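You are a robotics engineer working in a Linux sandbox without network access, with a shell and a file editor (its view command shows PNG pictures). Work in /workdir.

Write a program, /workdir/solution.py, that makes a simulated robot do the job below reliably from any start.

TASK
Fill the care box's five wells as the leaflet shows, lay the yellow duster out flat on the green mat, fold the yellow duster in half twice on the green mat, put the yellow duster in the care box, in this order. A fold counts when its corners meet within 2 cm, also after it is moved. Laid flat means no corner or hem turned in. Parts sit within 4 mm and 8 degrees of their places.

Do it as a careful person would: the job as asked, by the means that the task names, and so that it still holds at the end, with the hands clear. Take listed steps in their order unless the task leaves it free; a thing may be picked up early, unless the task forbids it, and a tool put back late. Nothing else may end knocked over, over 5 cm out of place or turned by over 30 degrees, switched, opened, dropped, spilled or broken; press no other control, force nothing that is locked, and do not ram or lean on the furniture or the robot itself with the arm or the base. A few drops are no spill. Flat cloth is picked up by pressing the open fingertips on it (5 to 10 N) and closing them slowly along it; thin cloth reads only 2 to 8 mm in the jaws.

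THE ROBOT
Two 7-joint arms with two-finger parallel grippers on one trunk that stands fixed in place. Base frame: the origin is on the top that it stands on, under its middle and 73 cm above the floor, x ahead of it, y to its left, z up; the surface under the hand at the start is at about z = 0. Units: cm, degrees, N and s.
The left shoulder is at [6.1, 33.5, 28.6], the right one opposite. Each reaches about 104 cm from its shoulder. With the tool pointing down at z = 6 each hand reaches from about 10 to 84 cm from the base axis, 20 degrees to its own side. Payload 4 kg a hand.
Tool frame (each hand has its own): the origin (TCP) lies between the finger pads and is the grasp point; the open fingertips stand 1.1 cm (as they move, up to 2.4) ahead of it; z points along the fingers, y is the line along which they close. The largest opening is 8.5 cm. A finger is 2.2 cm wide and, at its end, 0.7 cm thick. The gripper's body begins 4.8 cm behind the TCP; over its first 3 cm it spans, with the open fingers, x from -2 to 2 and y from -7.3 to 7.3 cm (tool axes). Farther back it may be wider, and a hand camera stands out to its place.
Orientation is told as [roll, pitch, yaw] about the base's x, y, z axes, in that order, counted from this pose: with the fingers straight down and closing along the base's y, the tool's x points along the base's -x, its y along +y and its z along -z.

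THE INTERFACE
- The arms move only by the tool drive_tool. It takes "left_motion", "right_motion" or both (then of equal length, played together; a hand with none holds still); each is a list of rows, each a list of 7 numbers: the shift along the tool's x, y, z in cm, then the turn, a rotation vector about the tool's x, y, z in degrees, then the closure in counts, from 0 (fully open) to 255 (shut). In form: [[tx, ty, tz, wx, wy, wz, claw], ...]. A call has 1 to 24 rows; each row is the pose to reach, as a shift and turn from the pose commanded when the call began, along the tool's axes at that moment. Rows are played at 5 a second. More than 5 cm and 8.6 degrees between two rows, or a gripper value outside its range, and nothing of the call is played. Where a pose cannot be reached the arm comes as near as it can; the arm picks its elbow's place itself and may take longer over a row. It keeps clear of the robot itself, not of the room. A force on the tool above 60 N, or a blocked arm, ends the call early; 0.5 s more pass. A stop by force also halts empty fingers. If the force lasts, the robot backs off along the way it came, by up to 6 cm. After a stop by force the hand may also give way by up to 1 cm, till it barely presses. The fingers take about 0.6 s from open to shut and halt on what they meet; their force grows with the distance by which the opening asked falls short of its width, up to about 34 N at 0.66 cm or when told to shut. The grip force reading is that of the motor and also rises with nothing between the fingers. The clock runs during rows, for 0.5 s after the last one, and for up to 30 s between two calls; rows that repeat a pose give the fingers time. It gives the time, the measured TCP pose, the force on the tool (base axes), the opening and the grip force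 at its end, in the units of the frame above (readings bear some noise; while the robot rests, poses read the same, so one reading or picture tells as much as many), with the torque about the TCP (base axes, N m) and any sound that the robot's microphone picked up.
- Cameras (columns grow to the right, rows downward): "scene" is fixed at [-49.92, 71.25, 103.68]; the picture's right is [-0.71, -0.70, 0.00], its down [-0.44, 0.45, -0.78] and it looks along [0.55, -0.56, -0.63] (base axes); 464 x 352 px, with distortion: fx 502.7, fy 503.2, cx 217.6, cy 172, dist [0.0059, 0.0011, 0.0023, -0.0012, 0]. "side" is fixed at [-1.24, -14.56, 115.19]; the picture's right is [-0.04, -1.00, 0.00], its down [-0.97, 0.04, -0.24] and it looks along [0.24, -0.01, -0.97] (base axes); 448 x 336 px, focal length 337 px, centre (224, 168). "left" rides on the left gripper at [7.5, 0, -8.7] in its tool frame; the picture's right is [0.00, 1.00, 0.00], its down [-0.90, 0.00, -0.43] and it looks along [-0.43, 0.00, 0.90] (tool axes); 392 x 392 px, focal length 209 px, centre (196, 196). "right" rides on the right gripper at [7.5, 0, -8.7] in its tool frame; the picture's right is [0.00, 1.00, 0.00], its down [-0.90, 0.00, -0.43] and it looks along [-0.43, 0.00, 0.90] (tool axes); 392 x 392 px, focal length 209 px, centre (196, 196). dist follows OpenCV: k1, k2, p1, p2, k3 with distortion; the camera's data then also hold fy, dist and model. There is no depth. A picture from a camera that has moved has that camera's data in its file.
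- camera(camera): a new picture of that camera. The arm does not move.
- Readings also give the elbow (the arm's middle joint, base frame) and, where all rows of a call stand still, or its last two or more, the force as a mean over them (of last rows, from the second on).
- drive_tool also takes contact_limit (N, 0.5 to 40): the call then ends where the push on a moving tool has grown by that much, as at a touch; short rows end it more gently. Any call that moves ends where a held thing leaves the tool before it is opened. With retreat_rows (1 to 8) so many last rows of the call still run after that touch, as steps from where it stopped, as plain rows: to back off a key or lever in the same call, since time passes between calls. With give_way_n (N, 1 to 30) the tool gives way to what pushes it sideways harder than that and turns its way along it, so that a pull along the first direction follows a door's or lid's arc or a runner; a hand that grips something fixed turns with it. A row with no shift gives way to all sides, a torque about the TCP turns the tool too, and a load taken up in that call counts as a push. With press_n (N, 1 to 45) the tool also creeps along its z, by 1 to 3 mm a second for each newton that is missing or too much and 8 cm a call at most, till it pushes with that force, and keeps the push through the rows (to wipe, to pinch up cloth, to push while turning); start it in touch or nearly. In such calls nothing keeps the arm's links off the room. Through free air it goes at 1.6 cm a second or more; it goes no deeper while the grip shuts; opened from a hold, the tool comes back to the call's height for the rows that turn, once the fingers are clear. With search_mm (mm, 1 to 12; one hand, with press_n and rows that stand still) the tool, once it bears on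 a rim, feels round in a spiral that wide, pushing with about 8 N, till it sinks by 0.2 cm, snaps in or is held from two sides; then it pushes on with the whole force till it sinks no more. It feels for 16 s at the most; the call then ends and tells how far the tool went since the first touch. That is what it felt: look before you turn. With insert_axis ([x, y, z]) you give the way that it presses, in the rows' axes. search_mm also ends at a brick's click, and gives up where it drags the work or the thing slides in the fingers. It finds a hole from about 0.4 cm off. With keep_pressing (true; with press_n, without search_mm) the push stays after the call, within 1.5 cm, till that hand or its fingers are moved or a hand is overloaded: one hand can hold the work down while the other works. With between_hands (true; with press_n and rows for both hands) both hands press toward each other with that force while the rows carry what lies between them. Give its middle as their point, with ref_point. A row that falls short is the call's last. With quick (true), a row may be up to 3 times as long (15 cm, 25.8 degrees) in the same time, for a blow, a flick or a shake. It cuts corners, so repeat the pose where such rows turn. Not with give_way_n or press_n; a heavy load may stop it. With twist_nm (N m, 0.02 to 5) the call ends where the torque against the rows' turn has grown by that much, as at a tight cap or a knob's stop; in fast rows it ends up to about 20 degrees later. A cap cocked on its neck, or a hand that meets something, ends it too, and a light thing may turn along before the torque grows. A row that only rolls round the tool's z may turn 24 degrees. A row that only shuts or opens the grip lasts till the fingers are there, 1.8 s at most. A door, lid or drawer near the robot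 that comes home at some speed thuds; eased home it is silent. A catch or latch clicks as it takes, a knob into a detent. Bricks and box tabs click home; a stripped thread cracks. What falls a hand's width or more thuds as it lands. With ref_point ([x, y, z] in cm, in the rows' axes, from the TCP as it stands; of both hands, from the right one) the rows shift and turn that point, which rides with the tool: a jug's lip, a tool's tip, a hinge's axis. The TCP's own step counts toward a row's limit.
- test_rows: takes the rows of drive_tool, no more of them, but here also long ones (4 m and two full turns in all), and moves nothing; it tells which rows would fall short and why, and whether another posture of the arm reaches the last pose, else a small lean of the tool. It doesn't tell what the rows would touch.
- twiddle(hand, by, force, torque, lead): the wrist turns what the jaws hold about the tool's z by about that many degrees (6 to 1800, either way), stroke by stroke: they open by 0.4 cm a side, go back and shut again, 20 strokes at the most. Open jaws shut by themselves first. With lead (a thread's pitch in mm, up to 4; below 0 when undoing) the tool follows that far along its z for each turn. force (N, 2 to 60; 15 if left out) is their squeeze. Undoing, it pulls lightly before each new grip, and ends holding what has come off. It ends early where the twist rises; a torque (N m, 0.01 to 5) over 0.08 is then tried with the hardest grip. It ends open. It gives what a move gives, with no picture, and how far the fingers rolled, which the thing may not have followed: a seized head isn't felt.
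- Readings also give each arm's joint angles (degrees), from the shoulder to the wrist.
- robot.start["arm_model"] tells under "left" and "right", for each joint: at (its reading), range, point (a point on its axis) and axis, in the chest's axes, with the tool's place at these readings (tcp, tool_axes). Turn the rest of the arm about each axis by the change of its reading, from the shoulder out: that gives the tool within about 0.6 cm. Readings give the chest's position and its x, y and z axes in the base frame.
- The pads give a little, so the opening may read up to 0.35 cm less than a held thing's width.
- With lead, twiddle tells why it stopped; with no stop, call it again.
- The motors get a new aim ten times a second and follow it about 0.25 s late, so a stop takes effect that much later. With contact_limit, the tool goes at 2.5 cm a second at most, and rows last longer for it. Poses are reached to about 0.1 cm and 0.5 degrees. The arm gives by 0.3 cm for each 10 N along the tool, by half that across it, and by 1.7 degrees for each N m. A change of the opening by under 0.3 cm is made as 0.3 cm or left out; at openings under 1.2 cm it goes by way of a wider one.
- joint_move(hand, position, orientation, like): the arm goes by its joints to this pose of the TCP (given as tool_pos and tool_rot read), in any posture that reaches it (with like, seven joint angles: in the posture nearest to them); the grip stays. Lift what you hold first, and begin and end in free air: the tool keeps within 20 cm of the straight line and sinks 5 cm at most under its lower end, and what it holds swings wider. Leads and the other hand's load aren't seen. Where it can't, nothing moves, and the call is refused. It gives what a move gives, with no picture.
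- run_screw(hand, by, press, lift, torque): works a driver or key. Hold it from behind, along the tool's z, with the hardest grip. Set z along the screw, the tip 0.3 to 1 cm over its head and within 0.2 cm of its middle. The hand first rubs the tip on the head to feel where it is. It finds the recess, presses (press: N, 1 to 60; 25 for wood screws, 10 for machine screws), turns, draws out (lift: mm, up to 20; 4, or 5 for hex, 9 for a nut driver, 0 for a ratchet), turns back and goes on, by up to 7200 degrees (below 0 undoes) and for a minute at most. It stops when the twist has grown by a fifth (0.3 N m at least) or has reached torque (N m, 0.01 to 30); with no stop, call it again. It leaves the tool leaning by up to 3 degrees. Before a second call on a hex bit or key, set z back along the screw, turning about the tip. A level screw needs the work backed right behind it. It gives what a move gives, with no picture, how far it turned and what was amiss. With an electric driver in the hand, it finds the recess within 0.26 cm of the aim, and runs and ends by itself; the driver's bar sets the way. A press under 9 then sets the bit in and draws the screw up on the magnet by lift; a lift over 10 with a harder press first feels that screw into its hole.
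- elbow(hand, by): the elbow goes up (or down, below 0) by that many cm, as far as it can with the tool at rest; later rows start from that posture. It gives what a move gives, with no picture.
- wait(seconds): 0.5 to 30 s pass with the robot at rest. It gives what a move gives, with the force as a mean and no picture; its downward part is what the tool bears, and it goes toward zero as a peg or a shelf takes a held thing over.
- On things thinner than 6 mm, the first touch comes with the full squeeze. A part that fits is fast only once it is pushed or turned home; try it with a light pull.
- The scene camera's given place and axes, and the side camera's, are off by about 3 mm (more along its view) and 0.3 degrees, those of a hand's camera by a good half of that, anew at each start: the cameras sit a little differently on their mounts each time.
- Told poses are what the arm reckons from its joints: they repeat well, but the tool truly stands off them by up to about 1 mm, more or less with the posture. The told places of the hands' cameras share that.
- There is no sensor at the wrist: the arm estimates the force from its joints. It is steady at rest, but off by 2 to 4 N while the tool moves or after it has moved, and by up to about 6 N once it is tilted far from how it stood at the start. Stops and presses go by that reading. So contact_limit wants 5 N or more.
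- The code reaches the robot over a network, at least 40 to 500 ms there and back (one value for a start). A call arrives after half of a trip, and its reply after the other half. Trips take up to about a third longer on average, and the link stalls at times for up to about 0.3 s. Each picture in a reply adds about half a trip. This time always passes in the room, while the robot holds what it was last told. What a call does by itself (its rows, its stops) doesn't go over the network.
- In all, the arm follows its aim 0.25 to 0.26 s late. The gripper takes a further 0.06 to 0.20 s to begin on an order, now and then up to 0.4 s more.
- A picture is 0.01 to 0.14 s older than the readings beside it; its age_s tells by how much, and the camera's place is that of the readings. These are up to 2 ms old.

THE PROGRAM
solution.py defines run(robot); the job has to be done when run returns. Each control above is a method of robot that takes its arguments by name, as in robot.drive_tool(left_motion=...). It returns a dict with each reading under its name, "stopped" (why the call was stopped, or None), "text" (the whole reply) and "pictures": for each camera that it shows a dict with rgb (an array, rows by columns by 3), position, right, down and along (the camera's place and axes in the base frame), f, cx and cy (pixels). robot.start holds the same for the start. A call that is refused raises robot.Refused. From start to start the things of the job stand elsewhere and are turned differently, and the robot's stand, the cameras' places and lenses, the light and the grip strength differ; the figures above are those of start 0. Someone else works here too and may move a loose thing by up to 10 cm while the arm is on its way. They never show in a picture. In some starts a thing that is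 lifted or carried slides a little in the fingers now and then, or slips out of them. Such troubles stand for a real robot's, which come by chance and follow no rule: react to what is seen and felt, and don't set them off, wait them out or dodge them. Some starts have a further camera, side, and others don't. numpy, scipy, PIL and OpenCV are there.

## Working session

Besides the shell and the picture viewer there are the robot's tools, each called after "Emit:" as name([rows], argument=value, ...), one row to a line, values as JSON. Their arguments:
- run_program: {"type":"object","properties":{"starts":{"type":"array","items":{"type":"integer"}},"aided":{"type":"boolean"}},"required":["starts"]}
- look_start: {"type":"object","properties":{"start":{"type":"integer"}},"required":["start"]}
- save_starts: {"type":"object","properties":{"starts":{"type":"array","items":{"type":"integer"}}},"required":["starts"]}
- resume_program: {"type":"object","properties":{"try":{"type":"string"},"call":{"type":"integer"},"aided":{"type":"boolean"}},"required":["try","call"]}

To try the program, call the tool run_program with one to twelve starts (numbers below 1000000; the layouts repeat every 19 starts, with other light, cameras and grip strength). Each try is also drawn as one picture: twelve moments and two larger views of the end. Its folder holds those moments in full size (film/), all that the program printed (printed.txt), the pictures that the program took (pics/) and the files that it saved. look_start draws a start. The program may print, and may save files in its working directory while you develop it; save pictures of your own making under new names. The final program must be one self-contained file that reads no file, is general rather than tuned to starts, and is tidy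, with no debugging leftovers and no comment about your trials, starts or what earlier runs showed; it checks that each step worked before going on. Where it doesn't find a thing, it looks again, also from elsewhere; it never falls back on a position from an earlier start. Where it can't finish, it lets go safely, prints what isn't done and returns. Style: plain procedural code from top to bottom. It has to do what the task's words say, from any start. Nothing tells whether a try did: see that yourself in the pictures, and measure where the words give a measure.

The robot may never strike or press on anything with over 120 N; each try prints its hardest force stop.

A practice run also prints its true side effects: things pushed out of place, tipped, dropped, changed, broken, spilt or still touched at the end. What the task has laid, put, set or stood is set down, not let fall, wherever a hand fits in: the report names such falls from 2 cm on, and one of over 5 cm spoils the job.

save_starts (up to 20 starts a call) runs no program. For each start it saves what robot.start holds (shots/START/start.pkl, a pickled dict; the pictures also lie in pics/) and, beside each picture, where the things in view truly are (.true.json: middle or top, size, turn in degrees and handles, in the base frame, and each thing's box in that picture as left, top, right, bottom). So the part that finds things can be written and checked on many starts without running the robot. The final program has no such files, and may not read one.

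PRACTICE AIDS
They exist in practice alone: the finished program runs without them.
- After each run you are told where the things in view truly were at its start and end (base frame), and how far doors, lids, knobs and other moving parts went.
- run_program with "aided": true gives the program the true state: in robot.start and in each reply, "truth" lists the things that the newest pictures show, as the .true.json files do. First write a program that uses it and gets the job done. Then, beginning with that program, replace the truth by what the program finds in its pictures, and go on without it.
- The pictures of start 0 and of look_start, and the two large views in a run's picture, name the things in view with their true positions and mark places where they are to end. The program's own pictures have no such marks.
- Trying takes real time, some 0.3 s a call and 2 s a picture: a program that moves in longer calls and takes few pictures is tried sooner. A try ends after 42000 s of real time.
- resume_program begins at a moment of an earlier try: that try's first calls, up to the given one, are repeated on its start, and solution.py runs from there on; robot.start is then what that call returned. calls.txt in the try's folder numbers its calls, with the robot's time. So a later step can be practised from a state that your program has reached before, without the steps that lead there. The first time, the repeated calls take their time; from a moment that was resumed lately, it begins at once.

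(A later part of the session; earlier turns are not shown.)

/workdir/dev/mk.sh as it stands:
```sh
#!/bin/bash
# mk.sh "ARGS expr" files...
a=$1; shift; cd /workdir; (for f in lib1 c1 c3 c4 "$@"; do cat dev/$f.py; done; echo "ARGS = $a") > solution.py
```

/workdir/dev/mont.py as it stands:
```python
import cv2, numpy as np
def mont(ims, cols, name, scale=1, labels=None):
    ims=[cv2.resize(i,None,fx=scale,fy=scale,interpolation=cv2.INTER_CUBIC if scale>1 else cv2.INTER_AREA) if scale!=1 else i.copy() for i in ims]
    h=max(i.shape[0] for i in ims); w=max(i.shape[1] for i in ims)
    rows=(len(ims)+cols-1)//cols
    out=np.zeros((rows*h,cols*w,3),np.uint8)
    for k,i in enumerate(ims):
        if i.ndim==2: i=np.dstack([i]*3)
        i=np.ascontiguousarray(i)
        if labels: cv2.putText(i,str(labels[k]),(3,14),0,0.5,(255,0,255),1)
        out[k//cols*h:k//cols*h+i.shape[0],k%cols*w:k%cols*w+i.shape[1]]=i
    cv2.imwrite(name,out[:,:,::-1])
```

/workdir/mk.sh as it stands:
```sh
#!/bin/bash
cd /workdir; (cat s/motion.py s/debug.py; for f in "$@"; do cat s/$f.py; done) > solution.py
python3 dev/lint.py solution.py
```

```bash
cd /workdir; sed -n 1,330p s/cloth.py
```

```text
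# ---------------------------------------------------------------- seeing the duster

SIDE = 31.2                                 # of the duster
NEAREST = 15.0                              # hanging cloth is clear of the robot's feet from here on
THIN, TWO_LAYERS = 0.1, 0.285               # the least that the jaws read on it
CELL, PACE = 0.2, 0.25                      # grain of a top view; step along an outline
PATIENCE = 640                              # seconds on the robot's clock, after which the spreading is given up


def on_mat(x, y, z=0):
    return S['mat'][0] + turn(UP, S['mat'][1]) @ [x, y, z]


def on_cloth(place, layers=1):
    return at(place, floor_under(place[None])[0] + 0.25 * layers - 0.1)


def yellow(rgb):
    r, g, b = np.moveaxis(blur(rgb, 0.8), -1, 0)
    excess = (r + g) / 2 - b
    purity = excess / (r + 10)
    core = (purity > 0.45) & (g > 0.65 * r) & (g < 1.05 * r) & (excess > 40)
    if core.sum() < 50:
        return core
    strong = (purity > 0.35) & (excess > 0.5 * np.median(excess[core]))
    return (r > 0.97 * g) & (g > 0.65 * r) & (strong | (purity > 0.42) & (excess > 25))


def trace(pic, centre, z=0.4):
    """The duster in a picture: its outline counterclockwise, how creased it looks along that, and whether all is in view."""
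    steps = np.arange(-44, 44, CELL)
    places = np.stack(np.meshgrid(centre[0] + steps, centre[1] + steps, [z], indexing='ij'), axis=-1)[:, :, 0]
    uv = project(pic, places)
    rgb, shown = sample(pic['rgb'].astype(np.float32), uv), sample(pic['open'], uv) > 0.9
    mask = cv2.morphologyEx((yellow(rgb) & shown).astype(np.uint8), cv2.MORPH_CLOSE, np.ones((3, 3)))
    loop = max(cv2.findContours(mask, cv2.RETR_EXTERNAL, cv2.CHAIN_APPROX_NONE)[0], key=cv2.contourArea, default=None)
    if loop is None or cv2.contourArea(loop) * CELL ** 2 < 60:
        return None
    inner = cv2.erode(cv2.drawContours(np.zeros_like(mask), [loop], 0, 1, -1), np.ones((5, 5))).astype(np.float32)

    def local_mean(image, cm):
        return blur(image * inner, cm / CELL) / (blur(inner, cm / CELL) + 1e-6)

    tone = np.log(rgb + 25)
    creases = local_mean(sum(np.abs(local_mean(t, 0.3) - local_mean(t, 1.2)) for t in (tone[..., 1], tone[..., 2])), 2)
    cells = tuple(loop[::-1, 0, ::-1].T)
    line = ndimage.gaussian_filter1d(np.column_stack([places[cells], creases[cells]]), 1.5, axis=0, mode='wrap')
    line = line if area(line) > 0 else line[::-1]
    run = np.cumsum(np.linalg.norm((line - np.roll(line, 1, 0))[:, :2], axis=1))
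    line = np.stack([np.interp(np.arange(0, run[-1], PACE), run, column, period=run[-1]) for column in line.T], axis=1)
    return dict(outline=line[:, :3] * [1, 1, 0], creases=line[:, 3], whole=cv2.erode(shown * np.uint8(1), np.ones((5, 5)))[cells].all())


def area(outline):
    return float(np.sum(outline[:, 0] * np.roll(outline[:, 1], -1) - outline[:, 1] * np.roll(outline[:, 0], -1)) / 2)


def bends(outline, near, far):
    """At each point of an outline: the inner angle between the stretches near to far cm either way, and its middle heading."""
    back, on = (np.roll(outline, s * int(far / PACE), 0) - np.roll(outline, s * int(near / PACE), 0) for s in (1, -1))
    angle = np.degrees(np.arctan2(np.cross(on, back)[:, 2], (on * back).sum(axis=1))) % 360
    return angle, np.degrees(np.arctan2(on[:, 1], on[:, 0])) + angle / 2


def tips(outline):
    angle = bends(outline, 0, 2)[0]
    return np.flatnonzero((angle == ndimage.minimum_filter1d(angle, 21, mode='wrap')) & (angle < 145))


def rectangle(outline):
    """The least rectangle round an outline: its middle, its yaw, its depth along that and its width."""
    yaw = (cv2.minAreaRect(outline[:, :2].astype(np.float32))[2] + 45) % 90 - 45
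    local = outline @ turn(UP, yaw)
    return turn(UP, yaw) @ (local.max(axis=0) + local.min(axis=0)) / 2, yaw, *np.ptp(local, axis=0)[:2]


def meeting(*runs):
    """Where the lines along two stretches of an outline cross."""
    normals = [np.linalg.svd((run - run.mean(axis=0))[:, :2])[2][1] for run in runs]
    x, y, w = np.cross(*([*normal, -normal @ run[:, :2].mean(axis=0)] for normal, run in zip(normals, runs)))
    return np.array([x, y, 0]) / (w + 1e-9)


def corners(outline):
    """Where the lines along an outline's four sides meet: far left, near left, near right, far right."""
    ends = np.linalg.norm(frame(*rectangle(outline), 0, 99)[:, None] - outline, axis=2).argmin(axis=1)
    runs = [outline[(a + np.arange(10, max((b - a) % len(outline) - 10, 12))) % len(outline)] for a, b in zip(np.roll(ends, 1), ends)]
    return np.array([meeting(runs[k], runs[k - 3]) for k in range(4)])


def measures(outline):
    """An outline's sides (far, left, near, right), and how deeply each of its corners is cut off."""
    points, cuts = corners(outline), []
    for k, point in enumerate(points):
        out = way(rectangle(outline)[1] + 45 + 90 * k)
        tip = outline[outline @ out > (outline @ out).max() - 0.8]
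        cuts.append(max(np.ptp(np.cross(out, tip)[:, 2]) / 2 - 0.7, np.linalg.norm(outline - point, axis=1).min() - 0.6))
    return np.linalg.norm(points - np.roll(points, 1, 0), axis=1), np.array(cuts)


def lies_on_mat(outline):
    return np.abs((outline - S['mat'][0]) @ turn(UP, S['mat'][1]))[:, :2].max() < 21


def stand_by(hand):
    """Takes a hand off the mat."""
    if hand == 'left':
        park(hand)
    else:
        travel(hand, leaning(hand, at([24, S['mat'][0][1] - 36], 24), 0))


def look_at_duster(centre, height=52, hand='left', tag='look'):
    """The whole duster from above. Looks from other places till it is in view."""
    z, elsewhere = max(centre[2], 0.4), [on_mat(-4, 26), on_mat(0, 0), on_mat(2, -30), on_mat(10, 24), on_mat(-16, 40)]
    for attempt in range(8):
        stand_by(other(hand))
        pose = eye_pose(hand, at(centre, height), 0, 8)
        shape = pose and travel(hand, pose) and trace(picture(hand, tag), centre, z)
        if shape and (shape['whole'] or attempt > 2):
            du(tag); log('area %.0f' % area(shape['outline']), 'sides, cuts', *(m.round(1) for m in measures(shape['outline'])))  #D
            for either in HANDS:
                straighten(either)
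            return shape
        log('LOOK AGAIN', centre, bool(pose), bool(shape))  #D
        centre = rectangle(shape['outline'])[0] if shape else elsewhere[attempt % len(elsewhere)]
        hand, height = 'left' if centre[1] > on_mat(0, -20)[1] else 'right', min(height + 10, 52)
    raise Failed('the duster is nowhere to be seen')


# ---------------------------------------------------------------- holding cloth

def at_tips(tip, R):
    """The pose in which the lowest edge of the fingertips is at the height of tip."""
    return tip - TIP * R[:, 2] + 1.1 * abs(R[2, 0]) * UP, R


def leaning(hand, tip, yaw, away=ORIGIN):
    """A pose for the fingertips, the wrist leaning by the vector away (degrees) and along the arm as its reach needs."""
    base = Rot.from_rotvec(np.cross(UP, away), degrees=True).as_matrix() @ downward(yaw)
    side, best = np.cross(tip - SHOULDER[hand], UP), (-np.inf, None)
    for angle in sorted(range(-44, 70, 2), key=abs):
        pose = at_tips(tip, turn(side, angle) @ base)
        best = max(best, (slack(hand, *pose), pose), key=lambda b: b[0])
        if best[0] > 1:
            break
    return best[1]


def limbs(hand, p, R):
    """Balls (x, y, z, radius) that cover a hand, its camera and its arm."""
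    local = np.array([[0, 1.6, 0, 1.6], [0, -1.6, 0, 1.6], [0, 3.5, -5.5, 2.8], [0, -3.5, -5.5, 2.8], [7.5, 0, -10.5, 3.4],
                      *([0, 0, -z, 4.4] for z in (10, 15, 20, 25, WRIST))])
    q = np.radians(posture(hand, p, R)[0])
    wrist = p - WRIST * R[:, 2]
    elbow = SHOULDER[hand] + UPPER_ARM * (np.sin(q[1]) * way(heading(wrist - SHOULDER[hand])) + np.cos(q[1]) * UP)
    return np.vstack([np.column_stack([p + local[:, :3] @ R.T, local[:, 3]]), np.linspace([*wrist, 4.6], [*elbow, 5], 6)[1:],
                      np.linspace([*elbow, 5], [*SHOULDER[hand], 5.5], 7)[1:]])


def hold_poses(hand, grip, keys, slant=0):
    """A hand's poses for keys (middle, spin, widening) of a pair of hands; grip is its (offset from their middle, yaw).

    The right wrist leans to the right by slant degrees at least.
    """
    offset, yaw = grip
    span, poses = 2 * np.linalg.norm(offset), []
    for middle, spin, more in keys:
        out = turn(UP, spin) @ offset * 2 / max(span, 1)
        tip = middle + out * (span + more) / 2
        across = max(slant, np.clip(1.8 * (tip[1] - 12), 0, 36) * np.clip((tip[2] - 1.2) / 7, 0, 1) * out[0] ** 2) * (hand == 'right')
        poses.append(leaning(hand, tip, yaw + spin, out * np.clip(1.5 * (25 - span - more), 0, 19) + across * way(-90)))
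    return poses


def pinch_choices(hand, spot, middle, keys, points):
    """The ways, as (cost, pose, yaw, balls), for a hand to pinch at a spot and to follow keys.

    A spot is a place, a closing line, how strictly that is meant, and any shifts that the hand is to make there.
    """
    place, closing, strictness, *shifts = spot
    choices = []
    for yaw in closing + 90 + np.arange(0, 360, 15):
        cost = strictness * abs(wrap(2 * (yaw - closing - 90))) / 2
        later = hold_poses(hand, (at(place - middle, 0), yaw), keys) if cost < 100 else None
        if later is None or any(slack(hand, *pose) < 0 or clearance(*pose, 4, points) < 0.5 for pose in later):
            continue
        rolls = [posture(hand, *pose)[0][6] for pose in later]
        for tilt in (0, 8, -8, 16, -16, 24, -24, 32, -32, 40):
            p, R = at_tips(place, downward(yaw, tilt))
            roll = np.array([posture(hand, p, R)[0][6]] + rolls)
            if (np.abs(np.diff(roll)).max(initial=0) < 170
                    and all(min(slack(hand, p + shift + z * UP, R) for z in (0, 7)) >= 0 and clearance(p + shift, R, 5, points) > 0.5
                            for shift in [ORIGIN] + shifts)):
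                strain = abs(tilt) + 0.04 * np.abs(roll).max() + 0.5 * max(0, np.abs(roll).max() - 130)
                choices.append((cost + strain, (p, R), yaw, [limbs(hand, *pose) for pose in [(p, R)] + later]))
    return sorted(choices, key=lambda choice: choice[0])[:70]


def pinch_plans(spots, lift, lay, margin=5):
    """Ways for one hand or both to pinch at spots and to follow the keys of lift and lay clear of each other.

    The cheapest comes first; each of the others has a wrist turned differently.
    """
    middle, points = np.mean([spot[0] for spot in spots.values()], axis=0), obstacles()
    choices = [pinch_choices(hand, spot, middle, [lift[-1], lay[-1]], points) for hand, spot in spots.items()]
    if not all(choices):
        return
    costs = sum(np.meshgrid(*([choice[0] for choice in c] for c in choices), indexing='ij'))
    yaws = np.array(np.meshgrid(*([choice[2] for choice in c] for c in choices), indexing='ij'))
    if len(choices) == 2:
        a, b = (np.array([choice[3] for choice in c]) for c in choices)
        room = np.array([(np.linalg.norm(balls[:, :, None, :3] - b[:, :, None, :, :3], axis=-1)
                          - balls[:, :, None, 3] - b[:, :, None, :, 3]).min(axis=(1, 2, 3)) for balls in a])
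        costs = costs + np.where(room < 1.5, np.inf, 8 * np.maximum(0, margin - room))
    for _ in range(4):
        if costs.min() < np.inf:
            best = {hand: c[k] for hand, c, k in zip(spots, choices, np.unravel_index(np.argmin(costs), costs.shape))}
            yield dict(cost=costs.min(), lift=lift, lay=lay, poses={hand: choice[1] for hand, choice in best.items()},
                       grips={hand: (at(spots[hand][0] - middle, 0), choice[2]) for hand, choice in best.items()})
            costs[np.all([np.abs(wrap(y - choice[2])) < 40 for y, choice in zip(yaws, best.values())], axis=0)] = np.inf


def reach_down(plan, gap):
    """Sets the fingertips just above the cloth, if the arms can follow the whole plan. Returns whether it did."""
    poses = plan['poses']
    log('GRIPS', *(p + TIP * R[:, 2] for p, R in poses.values()), 'cost %.0f spin %.0f' % (plan['cost'], plan['lift'][-1][1]), *[(round(wrap(g[1])), round(np.degrees(np.arcsin(poses[h][1][2, 0])))) for h, g in plan['grips'].items()])  #D
    ways, points = {}, obstacles()
    for hand, (p, R) in poses.items():
        beside = p + 9 * UP + unit(SHOULDER[hand] * [0, 1, 0]) * 10 * (len(poses) - 1)
        roomy = all(clearance(place, R, 8.5, points) > 1 for place in np.linspace(at(beside, 16), p + 6 * UP, 5))
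        path = next(ways_to(hand, (beside if roomy and slack(hand, beside, R) > 0 else p + 9 * UP, R)), None)
        if path is None:
            return False
        ways[hand] = path[:-1] + [(p + 6 * UP, R, claw(gap))]
    return (reachable({hand: path + [poses[hand]] + hold_poses(hand, plan['grips'][hand], plan['lift'])
                       + hold_poses(hand, plan['grips'][hand], plan['lay'], plan.get('slant', 0)) for hand, path in ways.items()})
            and move(ways, hold=2) and move({hand: [(p + 0.3 * UP, R)] for hand, (p, R) in poses.items()}, step=2.5))


def first_reached(plans, gap):
    return next((plan for plan in plans if reach_down(plan, gap)), None)


def shorter(gap):
    """By how much the fingers reach less far when they are wide open."""
    return 0.215 * max(0, gap - 4.6)


def pinch(hands, gap, force, pinning=None):
    """Presses the open fingertips on the cloth, shuts them along it and lifts a little.

    With pinning, a direction for each hand, the finger on that side stays where it is and the other sweeps up to it.
    """
    force += float(np.clip(np.mean([reading(hand, 'wrist_force')[2] for hand in hands]), -2.5, 3.5))
    log('offset', [reading(hand, 'wrist_force')[2] for hand in hands])  #D
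    for wait in (5, 0, 0):
        gaps = [gap] * wait + list(np.linspace(gap, 0, max(7, int(gap) + 2))[1:]) + [0]
        if play({hand: [(S['aim'][hand][0] + (gap - g) / 2 * (pinning[hand] if pinning else 0) + (shorter(gap) - shorter(g)) * UP,
                         S['aim'][hand][1], claw(g) if g else SHUT) for g in gaps] for hand in hands}, press_n=force):
            break
        gap = max(reading(hand, 'finger_gap') for hand in hands)
    pinched = [reading(hand, 'finger_gap') for hand in hands]  #D
    play({hand: [(measured(hand)[0] + z * UP, S['aim'][hand][1], SHUT) for z in (0.2, 0.2, 0.7, 1.4, 2.2, 2.2)] for hand in hands})
    log('pinched', pinched, [reading(hand, 'finger_gap') for hand in hands], 'gap %.1f F %.0f' % (gap, force))  #D


def holds_cloth(hands):
    return all(reading(hand, 'finger_gap') > THIN for hand in hands)


def release(hands, gap=4.5):
    play({hand: [(p - min(s, 3) * R[:, 2] + max(s - 3, 0) * UP, R, claw(gap)) for s in (0, 0, 0, 1, 3, 6, 10)]
          for hand, (p, R) in S['aim'].items() if hand in hands})


def take_cloth(poses, centre, gap, force, least=1.5 * THIN):
    """Pinches the cloth in each hand; one that finds too little tries again nearer to centre. Returns whether all hold some."""
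    pinch(list(poses), gap, force)
    for hand, (p, R) in poses.items():
        for attempt in (1, 2):
            if reading(hand, 'finger_gap') < least:
                stay([hand], [SHUT] + [claw(gap + 0.3 * attempt)] * 3, [-1.2, -1.2, -1.2, 0.5])
                move({hand: [(p + 0.4 * attempt * way(heading(centre - p - TIP * R[:, 2])) + 0.3 * UP, R)]}, step=1)
                pinch([hand], gap + 0.3 * attempt, force + 2)
    if holds_cloth(poses):
        return True
    release(list(poses))
    return False


def swing(grips, keys, step=4.5, slant=0, **options):
    """Takes the hands through keys (middle, spin, widening), also if one loses the cloth. Returns whether they got through."""
    fine = [keys[0]]
    for a, b in zip(keys, keys[1:]):
        count = int(np.ceil(max(np.linalg.norm(b[0] - a[0]) / 9, abs(b[1] - a[1]) / 20, abs(b[2] - a[2]) / 6, 0.1)))
        fine += [[u + (v - u) * (k + 1) / count for u, v in zip(a, b)] for k in range(count)]
    ways = {hand: hold_poses(hand, grip, fine, slant) for hand, grip in grips.items()}
    for _ in range(3):
        if move(ways, step=step, **options):
            return True
        if 'left the tool' not in S['last']['text'] or 'contact_limit' in options:
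            break
        nearest = np.argmin(sum(np.linalg.norm([p - S['aim'][hand][0] for p, R in ways[hand]], axis=1) for hand in ways))
        ways = {hand: path[nearest:] for hand, path in ways.items()}
    return False


def lift_keys(start, top, spin, more=0):
    """Keys from the table up to top, turning by spin on the way."""
    return [(at(start, 8), 0, 0), (at(0.7 * start + 0.3 * top, 0.75 * top[2] + 1), 0.3 * spin, 0),
            (at(0.3 * start + 0.7 * top, top[2] + 1), 0.7 * spin, more), (top, spin, more)]


def lay_way(end, toward, length, run):
    """Places through which the top of a hanging cloth goes, so that its lower hem trails and it comes to lie straight."""
    return [at(end - s * way(toward), z) for s, z in ((run, length + 2.5), (run - 1, length + 0.9), (run - 9, length - 1.5), (3.5, 2.6), (0, 1.1))]


def lay_plans(spots, places, spin, more=0, margin=5):
    start = np.mean([spot[0] for spot in spots.values()], axis=0)
    return pinch_plans(spots, lift_keys(start, places[0], spin, more), [(place, spin, more) for place in places[1:]], margin)


def lay(grips, keys, slant=0):
    """Draws the hanging cloth down onto the table."""
    if not swing(grips, keys, 3.2, slant):
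        swing(grips, keys[-1:], 3.2)
```

```bash
cd /workdir; sed -n 330,640p s/cloth.py
```

```text
# ---------------------------------------------------------------- spreading the duster

def tip_spot(outline, index):
    """A place for a pinch just inside a point of the outline, and the heading inward there."""
    angle, inward = (values[index] for values in bends(outline, 0.75, 4))
    depth = np.clip(1.7 / np.sin(np.radians(min(angle, 180)) / 2), 1.9, 3)
    return on_cloth(outline[index] + depth * way(inward)), inward


def hem_spot(outline, index, sense, depth, strictness):
    """A spot for a pinch across the edge that leaves a point of the outline counterclockwise (sense 1) or clockwise.

    It lies beyond where that edge gets straight, because a corner that is turned in stays so once it has been squeezed.
    """
    angle = bends(outline, 0.75, 4)[0][index]
    if angle < 65:
        place, inward = tip_spot(outline, index)
        return place, inward, 0.3
    edge = outline[(index + sense * np.arange(48)) % len(outline)]
    depths = [sense * np.cross(unit(edge[k + 25] - edge[k]), edge[:k + 26] - edge[k])[:, 2] for k in range(22)]
    first = next((k for k, d in enumerate(depths) if np.abs(d[k:]).max() < 0.4 and d[0] >= 0.07 * k), 0)
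    run = edge[first + 4:first + 20]
    along = unit(run[-4:].mean(axis=0) - run[:4].mean(axis=0))
    inward = sense * np.cross(UP, along)
    start = run.mean(axis=0) + along * (along @ (edge[first] - run.mean(axis=0)))
    aside = 2.3 if first > 2 or angle > 100 else np.clip(1.7 + depth / np.tan(np.radians(angle)), 1.7, 3)
    return on_cloth(start + aside * along + depth * inward), heading(inward), strictness


def thin_ends(shape):
    """Points of the outline that stand out and look like one layer; the best first."""
    outline = shape['outline']
    merit = np.linalg.norm(outline - outline.mean(axis=0), axis=1) - 200 * shape['creases']
    merit -= [max([0] + [9 - dist(point, place) for place in S['held']]) for point in outline]
    peaks = np.flatnonzero(merit == ndimage.maximum_filter1d(merit, 41, mode='wrap'))
    near = [min(tips(outline), key=lambda k: dist(outline[k], outline[peak]), default=peak) for peak in peaks]
    return [k if dist(outline[k], outline[peak]) < 3 else peak
            for _, k, peak in sorted(zip(-merit[peaks], near, peaks))]


def leave_hem(hands, toward):
    """Opens the jaws on a hem that they have laid. If they are square to it they first tip it outward."""
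    square = holds_cloth(hands) and all(abs(S['aim'][hand][1][:, 1] @ way(toward)) > 0.9 for hand in hands)
    tipping = turn(way(toward - 90), 25 * square)
    move({hand: [at_tips(at(p + TIP * R[:, 2], 1.05), tipping @ R)] for hand, (p, R) in S['aim'].items() if hand in hands}, step=0.7)
    out = tipping @ way(toward) * square
    play({hand: [(p + gap / 2 * out + z * UP, R, claw(gap)) for gap, z in zip([1.5, 3] + [4.5] * 6, (0, 0, 0, 0, 1, 3, 6, 10))]
          for hand, (p, R) in S['aim'].items() if hand in hands})


def drag_out(shape):
    """Hangs the duster from one point and trails it across the mat, so that a corner comes last. Returns whether it did."""
    outline = shape['outline']
    places = [on_mat(2, y, z) for y, z in ((33, 45), (25, 41), (14, 32), (-10, 3), (-13, 2.3))]
    for index in thin_ends(shape)[:4]:
        spots = [hem_spot(outline, index, sense, 2.3, 0.5) for sense in (1, -1)]
        plans = [dict(plan, cost=plan['cost'] + extra) for spot in spots for spin, extra in ((wrap(90 - spot[1]), 0), (0, 25))
                 for plan in lay_plans({'left': spot}, places, spin)]
        plan = first_reached(sorted(plans, key=lambda plan: plan['cost'])[:5], 3.6)
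        if plan:
            S.update(held=[outline[index]], trail=90, repeats=0)
            if not take_cloth(plan['poses'], outline.mean(axis=0), 3.6, 7):
                return False
            swing(plan['grips'], plan['lift'], hold=1)
            lay(plan['grips'], plan['lay'])
            leave_hem(['left'], -90)
            S['held'] = [places[-1]]
            return True
    return False


def hem_pairs(shape):
    """Stretches (cost, from, to) of the outline that may be a hem, with a corner at one end at least; the likeliest first."""
    outline, count, ends = shape['outline'], len(shape['outline']), tips(shape['outline'])
    doubt = 100 * shape['creases'] + 10
    doubt[ends] += np.minimum(0.3 * np.abs(bends(outline, 0, 2)[0][ends] - 100), 9) - 10
    depth = outline @ way(S['trail'])
    doubt[ends] -= 4 * (depth[ends] > depth.max() - 3)
    pairs = set()
    for a in ends:
        for sense in (1, -1):
            options = []
            for steps in range(int(14 / PACE), min(int(40 / PACE), count // 2)):
                run = (a + sense * np.arange(steps + 1)) % count
                b, chord = run[-1], outline[run[-1]] - outline[a]
                span = np.linalg.norm(chord)
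                if 15 < span < 33.5 and (b in ends or steps % 6 == 0):
                    bulge = sense * np.cross(outline[run] - outline[a], chord / span)[:, 2]
                    held = sum(any(dist(outline[k], place) < 7 for place in S['held']) for k in (a, b))
                    parallel = abs(chord @ way(S['trail'])) < 0.5 * span
                    cost = (doubt[a] + doubt[b] + 0.5 * min(doubt[a], doubt[b]) + 3 * bulge.max() - 3 * bulge.min()
                            + max(0, 30.5 - span) + (0, 0, 12)[held] + 5 * S['repeats'] * parallel * (span < 29.5)
                            + 15 * sum(dist(outline[k], place) < 5 for k in (a, b) for place in S['missed']))
                    options.append((round(cost, 1), *(a, b)[::sense]))
            pairs.update(sorted(options)[:1])
    return sorted(pairs)


def hem_plans(outline, a, b, depth):
    """The ways for both hands to take a stretch of the outline and to lay the duster out behind it, the stretch leading."""
    out = heading(outline[b] - outline[a]) - 90
    spots = [hem_spot(outline, k, sense, depth, 0.8 if area(outline) > 0.55 * SIDE ** 2 else 0.5) for k, sense in ((a, 1), (b, -1))]
    span = dist(spots[0][0], spots[1][0])
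    length = float(np.hypot(27.7, max(0, 27 - span)))
    for toward, (right, left) in ((0, spots), (180, spots[::-1])):
        spin = wrap(toward - out)
        x = max(on_mat(13.5, 0)[0], NEAREST + length + 9) if toward == 0 else max(on_mat(-13.5, 0)[0], NEAREST + 6)
        places = lay_way(at([x, on_mat(0, max(span, 24) / 2 - 14)[1]], 0), toward, length, length + 9)
        for plan in lay_plans({'left': left, 'right': right}, places, spin) if abs(spin) < 125 else ():
            yield dict(plan, cost=plan['cost'] + 0.1 * abs(spin), span=span, toward=toward, ends=outline[[a, b]])


def draw_taut(plan):
    """Moves the left hand away from the right one till the cloth pulls on that. Returns by how much."""
    top, spin, _ = plan['lift'][-1]
    most, rest = 33 - plan['span'], reading('right', 'wrist_force')[1]
    p, R = measured('left')
    for _ in range(3):
        done = swing({'left': plan['grips']['left']}, [(top + most / 2 * way(90), spin, most)], step=0.5, contact_limit=5)
        pull = reading('right', 'wrist_force')[1] - rest
        log('pull %.1f' % pull, [reading(h, 'finger_gap') for h in HANDS])  #D
        if done or pull > 1.3 or not holds_cloth(HANDS):
            break
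    after = measured('left')
    more = (after[0] + TIP * after[1][:, 2] - p - TIP * R[:, 2])[1]
    log('taut %.1f -> %.1f' % (plan['span'], plan['span'] + more))  #D
    return more - 0.8


def rub(shifts, legs, widening=0):
    """Slides the fingertips along a shift for each hand, the jaws widening on the way, and lifts them.

    Each leg tells to what share of the shift it goes, how hard the fingertips press, and in how many rows.
    """
    done = 0
    for share, force, count in legs:
        shares = [done] * 2 * bool(force) + [*np.linspace(done, share, count), share, share]
        play({hand: [(S['aim'][hand][0] + (f - done) * shift - 0.15 * max(0, f * widening - 2.7) * UP, S['aim'][hand][1],
                      claw(1.3 + f * widening)) for f in shares] for hand, shift in shifts.items()},
             **({'press_n': force} if force else {}))
        done = share
        zs('leg')  #D
    play({hand: [(measured(hand)[0] + z * UP, S['aim'][hand][1], S['claw'][hand]) for z in (1, 4, 8, 12, 12)] for hand in shifts})
    zs('wiped')  #D


def wipe(strokes, legs, widening=0):
    """Sets both hands down and rubs along their strokes (place, shift). Returns whether the arms could."""
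    spots = {hand: (on_cloth(strokes[hand][0]), heading(strokes[hand][1]), 3 if widening else 0.3, strokes[hand][1]) for hand in HANDS}
    keys = [(at(spots['left'][0] + spots['right'][0], 16) / 2, 0, 0)]
    if not first_reached(pinch_plans(spots, keys, keys), 1.3):
        return False
    rub({hand: shift for hand, (_, shift) in strokes.items()}, legs, widening)
    return True


def corner_stroke(outline, index, inset, length):
    points = corners(outline)
    out = unit(points[index] - points.mean(axis=0))
    return points[index] - inset * out, length * out


def tip_below(hand, out):
    """Where the hems meet at the corner below a hand, and how far the duster's tip stands back from there."""
    p, R = measured(hand)
    point = below = at(p + TIP * R[:, 2], 0)
    shape = trace(picture(hand, 'tip'), below)
    if shape is None:
        return point, 0
    outline = shape['outline']
    point = outline[np.argmax(outline @ out - 3 * np.maximum(np.linalg.norm(outline - below, axis=1), 7))]
    for _ in range(3):
        beside = outline[np.abs(np.linalg.norm(outline - point, axis=1) - 4.3) < 2.1]
        hems = [beside[sense * np.cross(out, beside - point)[:, 2] > 0] for sense in (1, -1)]
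        if min(map(len, hems)) < 10 or dist(point, below) > 7:
            return point, 0
        point = meeting(*hems)
    log('TIP', hand, point, 'cut %.2f' % np.linalg.norm(outline - point, axis=1).min())  #D
    return point, np.linalg.norm(outline - point, axis=1).min()


def crimp(outs):
    """Bends down the tips that curl up below the hands, because folding would turn them in. Returns the hands that did."""
    ways = {}
    for hand, out in outs.items():
        point, cut = tip_below(hand, out)
        if 0.52 < cut < 1.6:
            place = on_cloth(point - np.clip(2.55 + cut, 3.15, 3.65) * out)
            ways[hand] = [(*at_tips(place + z * UP, S['aim'][hand][1]), claw(1.3)) for z in (4, 0.3)]
    if ways and move(ways, step=2, hold=1):
        rub({hand: 0.9 * outs[hand] for hand in ways}, [(1, 0, 5), (-0.05, 5, 6)], 1.8)
        [tip_below(hand, outs[hand]) for hand in ways]  #D
    return list(ways)


def smooth_corners(outline, crimped):
    """Strokes the corners flat, two at a time: the inner finger stays, the outer one slides out over the corner."""
    insets = np.maximum(5.5, 2 * measures(outline)[1] + 1.5)
    for pair in ({'left': 0, 'right': 3}, {'left': 1, 'right': 2}):
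        strokes = {hand: corner_stroke(outline, k, insets[k], 2.75) for hand, k in pair.items()}
        if wipe(strokes, [(1, 4, 10)], 5.5):
            crimped.update(pair[hand] for hand in crimp({hand: unit(strokes[hand][1]) for hand in HANDS if pair[hand] not in crimped}))


def unroll(outline, index, beyond):
    """Draws a corner that is tucked under out over the mat's edge and back, so that the edge catches its tip and turns it out."""
    cut, hand = measures(outline)[1][index], HANDS[index // 2]
    tip, out = corner_stroke(outline, index, 2 * cut, 1)
    across = way(S['mat'][1] + (90, 90, -90, 0)[index])
    length = max(21 + beyond - (tip - S['mat'][0]) @ across, 0.5)
    for inset in (3, 6, 9):
        if wipe({hand: (tip - (1.5 + beyond) * out, length * across),
                 other(hand): (corner_stroke(outline, index - 2, inset, 0)[0], length * (across @ out) * out)},
                [(1, 4, 8), (min(0, 1 - (4 + 2 * cut) / length), 4, 14)]):
            break


def slide_onto_mat(outline):
    """Draws the flat duster toward the middle of the mat by its two leading corners."""
    shift = 0.8 * (S['mat'][0] - corners(outline).mean(axis=0))
    for inset in (2.5, 5, 8):
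        if wipe({hand: (corner_stroke(outline, k, inset, 0)[0], shift) for hand, k in zip(HANDS, (0, 3) if shift[0] > 0 else (1, 2))}, [(1, 5, 10)]):
            break


def lay_out(shape, gap, force, inset):
    """Lifts the duster by its likeliest hem, draws that taut and lays the rest out behind it. Returns whether it did."""
    outline, plans = shape['outline'], []
    for cost, a, b in hem_pairs(shape)[:5]:
        if sum(rank < cost for rank, plan in plans) < 6:
            plans += [(cost + 0.08 * plan['cost'], plan) for plan in hem_plans(outline, a, b, gap / 2 + inset)]
    plan = first_reached((plan for _, plan in sorted(plans, key=lambda p: p[0])[:12]), gap)
    if plan is None:
        return False
    log('LAY span %.1f to %d' % (plan['span'], plan['toward']), 'var', gap, force, inset)  #D
    if not take_cloth(plan['poses'], outline.mean(axis=0), gap, force):
        S['missed'] += list(plan['ends'])
        return False
    swing(plan['grips'], plan['lift'], hold=2)
    more = draw_taut(plan) if plan['span'] < 26.8 and holds_cloth(HANDS) else np.clip(27.9 - plan['span'], 0.2, 0.6)
    du('hang')  #D
    lay(plan['grips'], [(at(place, max(place[2], 2.3)) + more / 2 * way(90), spin, more) for place, spin, _ in plan['lay']])
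    du('laid')  #D
    leave_hem(HANDS, plan['toward'])
    S.update(held=[measured(hand)[0] for hand in HANDS], trail=plan['toward'] + 180, missed=[],
             repeats=(S['repeats'] if abs(plan['lift'][-1][1]) < 40 else 0) + 1)
    return True


def flatten(shape, allowance):
    """Smooths a duster that is nearly flat, and mends what little is left. Returns how it lies then and whether that will do."""
    crimped, tried = set(), []
    while True:
        outline = shape['outline']
        sides, cuts = measures(outline)
        worst = int(cuts.argmax())
        even = bool(tried) and sides.min() > 30.1 - allowance and area(outline) > 945 - 25 * allowance
        square = cuts[worst] < 0.93 + allowance / 3
        if even and square and lies_on_mat(outline):
            return shape, True
        if sides.min() < 28.5 or area(outline) < 905 or cuts[worst] > 4:
            return shape, False
        if even and square and tried.count('slide') < 2:
            log('SLIDE')  #D
            slide_onto_mat(outline)
            tried.append('slide')
        elif tried and not square and tried.count(worst) < 2:
            log('UNROLL', worst)  #D
            unroll(outline, worst, 1 + 0.7 * tried.count(worst))
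            tried.append(worst)
        elif tried.count('smooth') < 2:
            smooth_corners(outline, crimped)
            tried.append('smooth')
        else:
            return shape, False
        shape = look_at_duster(on_mat(0, 0), tag='smooth')


def spread(shape):
    """Lays the duster out flat on the mat. Returns its outline.

    Where a lay brings no gain the jaws had several layers, so the next one takes another bite.
    """
    S.update(missed=[], repeats=0)
    bites = ((4.2, 7, 0.3), (2.8, 5, 0), (3, 4, 1.2))
    lays, smoothings, stalls = 0, 0, 2 * (0.45 < area(shape['outline']) / SIDE ** 2 < 0.6)
    while S['last']['clock'] < PATIENCE:
        if area(shape['outline']) > 905 and measures(shape['outline'])[0].min() > 28.5:
            shape, flat = flatten(shape, min(0.15 * smoothings, 0.8))
            if flat:
                return shape['outline']
            smoothings += 1
        if AIDED() and time.time() - T0 > LIMIT: raise Failed('time')  #D
        share = area(shape['outline']) / SIDE ** 2
        hang = share < 0.45 and lays % 4 == 0 or len(S['missed']) > 4
        done = drag_out(shape) if hang else lay_out(shape, *(bites[stalls % 3] if share < 0.7 else (4.2, 7, -0.1)))
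        if not done:
            S['missed'] += [ORIGIN]
        elif hang:
            S['missed'] = []
        lays = lays + done if share < 0.45 else 1
        shape = look_at_duster(on_mat(2, 5 * hang) if done else rectangle(shape['outline'])[0], tag='op')
        stalls = 0 if hang or area(shape['outline']) / SIDE ** 2 > share + 0.15 else stalls + 1
    raise Failed('the duster does not come to lie flat or does not stay folded')
```

```bash
cd /workdir; ls runs | tail -40; cat dev/t73.py; cat dev/t75.py; cat dev/ld.py; cat s/debug.py; nproc; python3 -c "import mujoco" ; python3 -c "import numba"; which gcc g++ cc clang
```

```text
062_start116
063_start105
064_start105
065_start105
066_start106
066_start107
066_start108
066_start112
066_start114
066_start115
066_start117
066_start118
066_start119
066_start120
066_start121
066_start122
067_start123
067_start124
067_start125
067_start126
067_start127
067_start128
067_start129
067_start130
067_start131
067_start132
067_start133
067_start134
068_start135
068_start136
068_start137
068_start138
068_start139
068_start140
068_start141
068_start142
068_start143
068_start144
068_start145
068_start146
import sys,glob,re,pickle,numpy as np,cv2
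sys.path.insert(0,'.'); sys.path.insert(0,'dev')
import solution as s
from mont import mont
np.set_printoptions(precision=1,suppress=True,linewidth=220,sign=' ',floatmode='fixed')
def view(f):
    d=pickle.load(open(f,'rb')); s.S['last']=d['read']; p,R=s.measured('right'); pic=s.study(d['pic'],(p,R),d['read']['right_finger_gap'])
    tip=p+s.TIP*R[:,2]; back=-s.way(s.heading(R[:,0])); aside=np.cross(s.UP,back)
    steps=np.arange(-6,12,0.1); asides=np.arange(-17,17.01,0.1)
    uv=s.project(pic,s.at(tip,0.4)+steps[:,None,None]*back+asides[:,None]*aside); c=s.sample(s.yellow(pic['rgb'].astype(np.float32))*pic['open'],uv)>0.5
    cols=np.flatnonzero(c[:100].sum(axis=0)>2)
    C=np.array([t for t in d['truth'] if t['name']=='yellow duster'][0]['own_corners'])
    return asides[cols[[0,-1]]],np.sort((C-tip)@aside),d['pic']['rgb'],d['read']
rows=[]
for dd in sorted(d for p in sys.argv[1].split('+') for d in glob.glob('runs/'+p+'*')):
  fs=sorted(glob.glob(dd+'/p*.pkl'),key=lambda f:int(f.split('/p')[-1].split('_')[0]))
  for k,f in enumerate(fs):
    if not f.endswith('ridge_l.pkl') or not fs[k+1].endswith('_arch.pkl'): continue
    j=next((j for j in range(k,len(fs)) if fs[j].endswith(('laid_r.pkl','fold2.pkl'))),None)
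    if j is None or not fs[j].endswith('laid_r.pkl'): continue
    a=view(fs[k+1]); b=view(fs[j-1]); C=np.array([t for t in pickle.load(open(fs[j+1],'rb'))['truth'] if t['name']=='yellow duster'][0]['own_corners'])
    e=max(np.linalg.norm(u-v) for u in C for v in C)
    rows.append((b[0].sum(),'%-8s e %4.1f n%d pre %5.1f w %4.1f post %5.1f w %4.1f  true pre %s post %s gaps %.2f %.2f'%(dd[5:].replace('_start',' '),e,j-k-2,a[0].sum(),np.ptp(a[0]),b[0].sum(),np.ptp(b[0]),a[1],b[1],b[3]['left_finger_gap'],b[3]['right_finger_gap']),a[2],b[2],dd))
rows.sort(key=lambda r:r[0])
for r in rows: print(r[1])
R=[r for r in rows if '067' in r[4]]
mont([im[60:330,40:352] for r in R for im in r[2:4]],6,'v/a.png',0.8,labels=[x for r in R for x in (r[1][:14],'post %.1f'%r[0])])
import sys,glob,cv2,numpy as np
sys.path.insert(0,'dev')
from mont import mont
d=sys.argv[1]; a,b=int(sys.argv[2]),int(sys.argv[3]); 
fs=[f for f in sorted(glob.glob('runs/%s/pics/*.png'%d)) if a<=int(f.split('/')[-1][:3])<=b]
mont([cv2.imread(f)[...,::-1].copy() for f in fs],int(sys.argv[4]),'v/a.png',float(sys.argv[5]),labels=[f.split('/')[-1][:-4] for f in fs])
import sys,glob,json,cv2,numpy as np
sys.path.insert(0,'/workdir'); sys.path.insert(0,'/workdir/dev')
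import solution as s
from mont import mont
np.set_printoptions(precision=2,suppress=True,linewidth=220)
s.log=lambda *a:None
def ld(run,n,gap=8.5):
    f=[f for f in glob.glob('/workdir/runs/%s/pics/%03d_*.png'%(run,n))][0]
    pic={k:(np.array(v) if isinstance(v,list) else v) for k,v in json.load(open(f[:-4]+'.json')).items()}
    pic['rgb']=cv2.imread(f)[...,::-1].copy()
    T=np.array([[0,1,0],[-0.9026,0,-0.4305],[-0.4305,0,0.9026]])
    R=np.stack([pic['right'],pic['down'],pic['along']],1)@T
    pic['pose']=(pic['position']-R@s.EYE,R)
    return s.study(pic,pic['pose'],gap)
import pickle, time
np.set_printoptions(precision=2, suppress=True, linewidth=200)
LIMIT = 2600; T0 = time.time(); S.update(calls=0, n=0, truth={})
def log(*a):
    with open('log.txt', 'a') as f:
        print('[%5.1f|%4.0f|%d]' % (S['last']['clock'], time.time() - T0, S['calls']), *a, file=f)
def said(r):
    return [l for l in r['text'].split('\n') if not l.startswith(('left_', 'right_', 'chest', 'clock', 'truth'))]
def keep(r, cam, tag):
    S['calls'] += 1; S['n'] += 1
    for t in r.get('truth') or []: S['truth'][t['name'] + (' top' if 'top' in t else '')] = t
    pickle.dump({'pic': r['pictures'][cam], 'truth': r.get('truth'), 'read': {k: v for k, v in S['last'].items() if k not in ('pictures', 'truth', 'text')}}, open('p%02d_%s.pkl' % (S['n'], tag or cam), 'wb'))
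def show(h, tag=''):
    r = S['last']
    log(tag, h, r[h + '_tool_pos'], 'F', r[h + '_wrist_force'], 'gap', r[h + '_finger_gap'], 'gf', r[h + '_grip_force'], 'q', np.round(r[h + '_joint angles']).astype(int))
def shows(hands, tag=''):
    for h in hands: show(h, tag)
def true(name):
    for t in S['last'].get('truth') or []: S['truth'][t['name'] + (' top' if 'top' in t else '')] = t
    return S['truth'].get(name)
def du(tag=''):
    t = true('yellow duster')
    if t: log(tag, 'duster', t['own_corners'], t['top_z'], t['lies_open'])
NAMES = {'jar': 'beeswax jar', 'bottle': 'oak oil bottle', 'green pot': 'green touch-up pot', 'blue pot': 'blue touch-up pot', 'cork': 'cork block'}
def told(name):
    t = true(NAMES[name])
    log('found', name, S['parts'][name], t and (t['centre'], t['yaw'], t['tilt']), np.round(S['fit'][:2], 2))


def pairs(tag):
    t = true('yellow duster')
    if t:
        C = np.array(t['own_corners']); log('RESULT', tag, sorted(round(float(np.linalg.norm(C[i] - C[j])), 1) for i in range(4) for j in range(i)))


def zs(tag):
    t = true('yellow duster')
    if t:
        C = np.array(t['own_corners']); c = C.mean(axis=0)
        o = [int(np.argmax((C - c)[:, :2] @ v)) for v in ([1, 1], [-1, 1], [-1, -1], [1, -1])]
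        log('%-8s' % tag, ' '.join('%s%d %s' % (n, k, C[k]) for n, k in zip('FL NL NR FR'.split(), o)), t['top_z'], [reading(h, 'finger_gap') for h in HANDS])


def AIDED():
    return 'truth' in S['robot'].start
2Traceback (most recent call last):
  File "<string>", line 1, in <module>
    import numba
ModuleNotFoundError: No module named 'numba'
which: no gcc in (/usr/local/sbin:/usr/local/bin:/usr/sbin:/usr/bin:/sbin:/bin)
which: no g++ in (/usr/local/sbin:/usr/local/bin:/usr/sbin:/usr/bin:/sbin:/bin)
which: no cc in (/usr/local/sbin:/usr/local/bin:/usr/sbin:/usr/bin:/sbin:/bin)
which: no clang in (/usr/local/sbin:/usr/local/bin:/usr/sbin:/usr/bin:/sbin:/bin)
```

```bash
cd /workdir; for d in runs/067_*; do echo $d; grep -a "ARCH\|UNEVEN\|fold2\|MISFIT" $d/printed.txt | cut -c1-170; done | head -150
```

```text
runs/067_start123
runs/067_start124
runs/067_start125
runs/067_start126
runs/067_start127
runs/067_start128
runs/067_start129
runs/067_start130
runs/067_start131
runs/067_start132
runs/067_start133
runs/067_start134
```

```bash
cd /workdir; python3 -c "import mujoco; print(mujoco.__version__)"; ls dev | tr '\n' ' '; for d in runs/067_*; do echo $d; grep -a "ARCH\|UNEVEN\|RESULT fold2" $d/log.txt | cut -c1-150; done | head -150
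```

```text
3.10.0
c1.py c2.py c3.py c4.py c5.py clean.py cloth_032.py cloth_v1.py cloth_v2.py cloth_v3.py crop.py data.py e1.py e10.py e11.py e12.py e13.py e14.py e15.py e2.py e3.py e4.py e5.py e6.py e7.py e8.py e9.py fv.py kin.py ld.py lib0.py lib1.py lint.py mk.sh mock.py mock2.py mock3.py mock4.py mock5.py mock6.py mock7.py mock8.py mock9.py mont.py old_hem.py pm.py sol_032.py stats.pkl stats.py stats2.py t1.py t10.py t11.py t12.py t13.py t14.py t15.py t16.py t17.py t18.py t19.py t2.py t20.py t21.py t22.py t23.py t24.py t25.py t26.py t27.py t3.py t30.py t31.py t32.py t33.py t34.py t35.py t36.py t37.py t38.py t39.py t4.py t40.py t41.py t42.py t43.py t44.py t45.py t46.py t47.py t48.py t49.py t5.py t50.py t51.py t52.py t53.pkl t53.py t54.py t55.py t56.py t57.py t58.py t6.py t60.py t61.py t62.py t63.py t64.py t65.py t66.py t7.py t70.py t71.py t72.py t73.py t74.py t75.py t76.py t77.py t78.py t79.py t8.py t80.py t81.py t9.py runs/067_start123
[357.6|2240|162] UNEVEN 1.7 [0.31, 0.43]
[375.5|2361|171] RESULT fold2 [1.0, 2.1, 2.3, 2.6, 3.0, 4.1]
runs/067_start124
[355.9|2273|154] UNEVEN 0.2 [0.44, 0.47]
[376.2|2391|163] RESULT fold2 [0.7, 1.3, 1.4, 1.5, 1.9, 2.9]
runs/067_start125
[426.7|2518|200] UNEVEN 0.4 [0.47, 0.43]
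[443.7|2616|209] RESULT fold2 [0.4, 1.0, 1.2, 1.4, 1.5, 1.9]
runs/067_start126
[278.7|1690|114] UNEVEN 1.6 [0.41, 0.44]
[299.2|1830|123] RESULT fold2 [1.2, 2.3, 3.3, 4.2, 4.4, 5.3]
runs/067_start127
[378.7|2184|160] UNEVEN 0.9 [0.44, 0.4]
[409.3|2311|177] RESULT fold2 [0.2, 2.9, 3.0, 3.8, 4.0, 5.7]
runs/067_start128
[354.5|2102|149] UNEVEN 2.3 [0.36, 0.48]
[374.9|2224|158] RESULT fold2 [1.2, 3.8, 5.0, 5.0, 5.5, 6.4]
runs/067_start129
[291.2|1831|122] UNEVEN 0.6 [0.35, 0.45]
[310.8|1944|131] RESULT fold2 [0.4, 1.5, 1.8, 2.0, 2.1, 2.1]
runs/067_start130
[226.1|1219|99] UNEVEN 2.6 [0.32, 0.44]
[253.7|1376|116] RESULT fold2 [0.4, 1.1, 1.5, 2.3, 3.2, 3.5]
[551.6|2867|262] UNEVEN 0.1 [0.56, 0.52]
[570.8|2944|271] RESULT fold2 [1.2, 1.2, 1.2, 1.3, 1.5, 1.9]
runs/067_start131
[315.3|1885|130] UNEVEN 0.7 [0.32, 0.48]
[345.2|2010|147] RESULT fold2 [0.8, 1.5, 1.5, 1.7, 1.9, 2.3]
[629.5|3587|275] UNEVEN 0.4 [0.44, 0.71]
[685.9|3881|302] RESULT fold2 [1.6, 3.0, 3.1, 5.4, 5.5, 5.9]
runs/067_start132
[262.5|1682|116] UNEVEN 2.0 [0.48, 0.32]
[290.6|1839|133] RESULT fold2 [1.0, 2.0, 2.1, 2.5, 3.1, 3.9]
runs/067_start133
[378.4|2198|178] UNEVEN 0.8 [0.45, 0.69]
[398.2|2296|187] RESULT fold2 [0.7, 0.8, 1.1, 1.1, 1.5, 1.5]
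runs/067_start134
[378.5|2312|148] UNEVEN 0.7 [0.43, 0.56]
[403.5|2437|157] RESULT fold2 [0.6, 1.0, 1.1, 1.5, 2.4, 2.6]
```

```bash
cd /workdir; ./mk.sh vision places models parts cloth fold main; python3 dev/t73.py 067+066; cp solution.py dev/sol_debug.py; cp bak/s_068/solution.py solution.py
```

```text
067 130  e  3.5 n2 pre  -2.0 w 25.4 post  -2.6 w 18.8  true pre [-13.6 -12.8  11.6  12.1] post [-10.8  -8.8   7.4   7.8] gaps 0.32 0.44
067 128  e  6.4 n1 pre  -1.0 w 26.6 post  -2.3 w 23.5  true pre [-12.7 -12.7  12.2  12.6] post [-11.9 -10.8   9.2   9.3] gaps 0.36 0.48
066 108  e  3.9 n1 pre  -0.8 w 26.0 post  -2.1 w 22.9  true pre [-12.4 -12.1  11.1  11.2] post [-11.6 -10.7   9.1   9.3] gaps 0.32 0.44
066 119  e  6.4 n5 pre  -1.1 w 26.9 post  -2.1 w 18.9  true pre [-12.3 -12.0  12.0  12.9] post [-9.0 -8.8  6.0  7.7] gaps 0.47 0.43
067 132  e  3.9 n1 pre  -3.0 w 23.0 post  -2.0 w 21.2  true pre [-12.7 -12.6   8.9  10.1] post [-11.4 -10.4   8.0   9.7] gaps 0.48 0.32
066 121  e  3.8 n5 pre   0.2 w 27.0 post  -1.8 w 18.2  true pre [-12.5 -12.5  12.9  13.6] post [-9.2 -9.0  7.0  7.7] gaps 0.32 0.43
067 123  e  4.1 n1 pre  -0.1 w 27.3 post  -1.7 w 24.3  true pre [-13.4 -13.0  12.5  13.2] post [-12.5 -12.2   8.7  10.6] gaps 0.31 0.43
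067 133  e  1.5 n1 pre   0.4 w 26.0 post  -0.7 w 23.1  true pre [-12.0 -11.8  12.1  12.8] post [-11.2 -11.1   9.7  10.5] gaps 0.45 0.69
067 129  e  2.1 n1 pre  -0.1 w 26.3 post  -0.6 w 23.8  true pre [-11.8 -11.8  12.1  12.7] post [-10.8 -10.7   8.7  10.6] gaps 0.35 0.45
066 115  e  1.5 n1 pre  -0.9 w 27.1 post  -0.5 w 24.1  true pre [-12.7 -12.6  12.4  12.7] post [-11.1 -10.9  10.7  11.0] gaps 0.52 0.52
067 130  e  1.9 n1 pre   0.8 w 24.8 post   0.1 w 22.1  true pre [-12.2 -12.1  11.4  11.8] post [-11.0 -10.9   9.4  10.3] gaps 0.56 0.52
066 107  e  1.8 n1 pre   1.1 w 24.5 post   0.2 w 21.8  true pre [-11.7 -11.6  12.3  12.7] post [-10.9 -10.8  10.2  10.8] gaps 0.53 0.40
067 124  e  2.9 n2 pre  -0.1 w 27.1 post   0.2 w 18.6  true pre [-13.0 -12.5  12.7  13.4] post [-7.7 -7.7  6.2  8.8] gaps 0.44 0.47
067 131  e  5.9 n3 pre   1.1 w 27.9 post   0.3 w 16.9  true pre [-13.3 -13.1  13.3  13.8] post [-7.4 -6.9  7.3  7.8] gaps 0.44 0.71
067 125  e  1.9 n1 pre   0.1 w 26.5 post   0.4 w 23.6  true pre [-12.8 -12.2  12.1  12.2] post [-11.0 -10.7  10.8  10.9] gaps 0.47 0.43
066 120  e  6.4 n3 pre   1.2 w 26.4 post   0.7 w 20.9  true pre [-13.0 -12.5  12.4  12.5] post [-9.9 -8.4  8.7  8.9] gaps 0.32 0.40
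067 131  e  2.3 n1 pre   1.0 w 26.4 post   0.7 w 22.1  true pre [-11.8 -11.6  12.1  12.4] post [-9.8 -9.1  9.6 10.2] gaps 0.32 0.48
067 134  e  2.6 n1 pre   0.7 w 26.7 post   0.7 w 23.7  true pre [-12.8 -12.0  12.4  12.5] post [-10.8  -9.7  10.8  11.0] gaps 0.43 0.56
067 127  e  5.7 n2 pre  -1.3 w 27.7 post   1.0 w 23.8  true pre [-14.0 -13.3  11.9  12.0] post [-10.7  -9.1  11.0  11.8] gaps 0.44 0.40
066 114  e  7.1 n1 pre  -1.1 w 26.3 post   1.1 w 23.9  true pre [-13.5 -13.4  12.5  12.6] post [-11.2  -9.3  11.1  11.8] gaps 0.32 0.49
067 126  e  5.3 n1 pre   0.2 w 27.0 post   1.6 w 24.6  true pre [-13.5 -13.1  13.3  13.9] post [-11.1 -10.7  11.7  13.2] gaps 0.41 0.44
```

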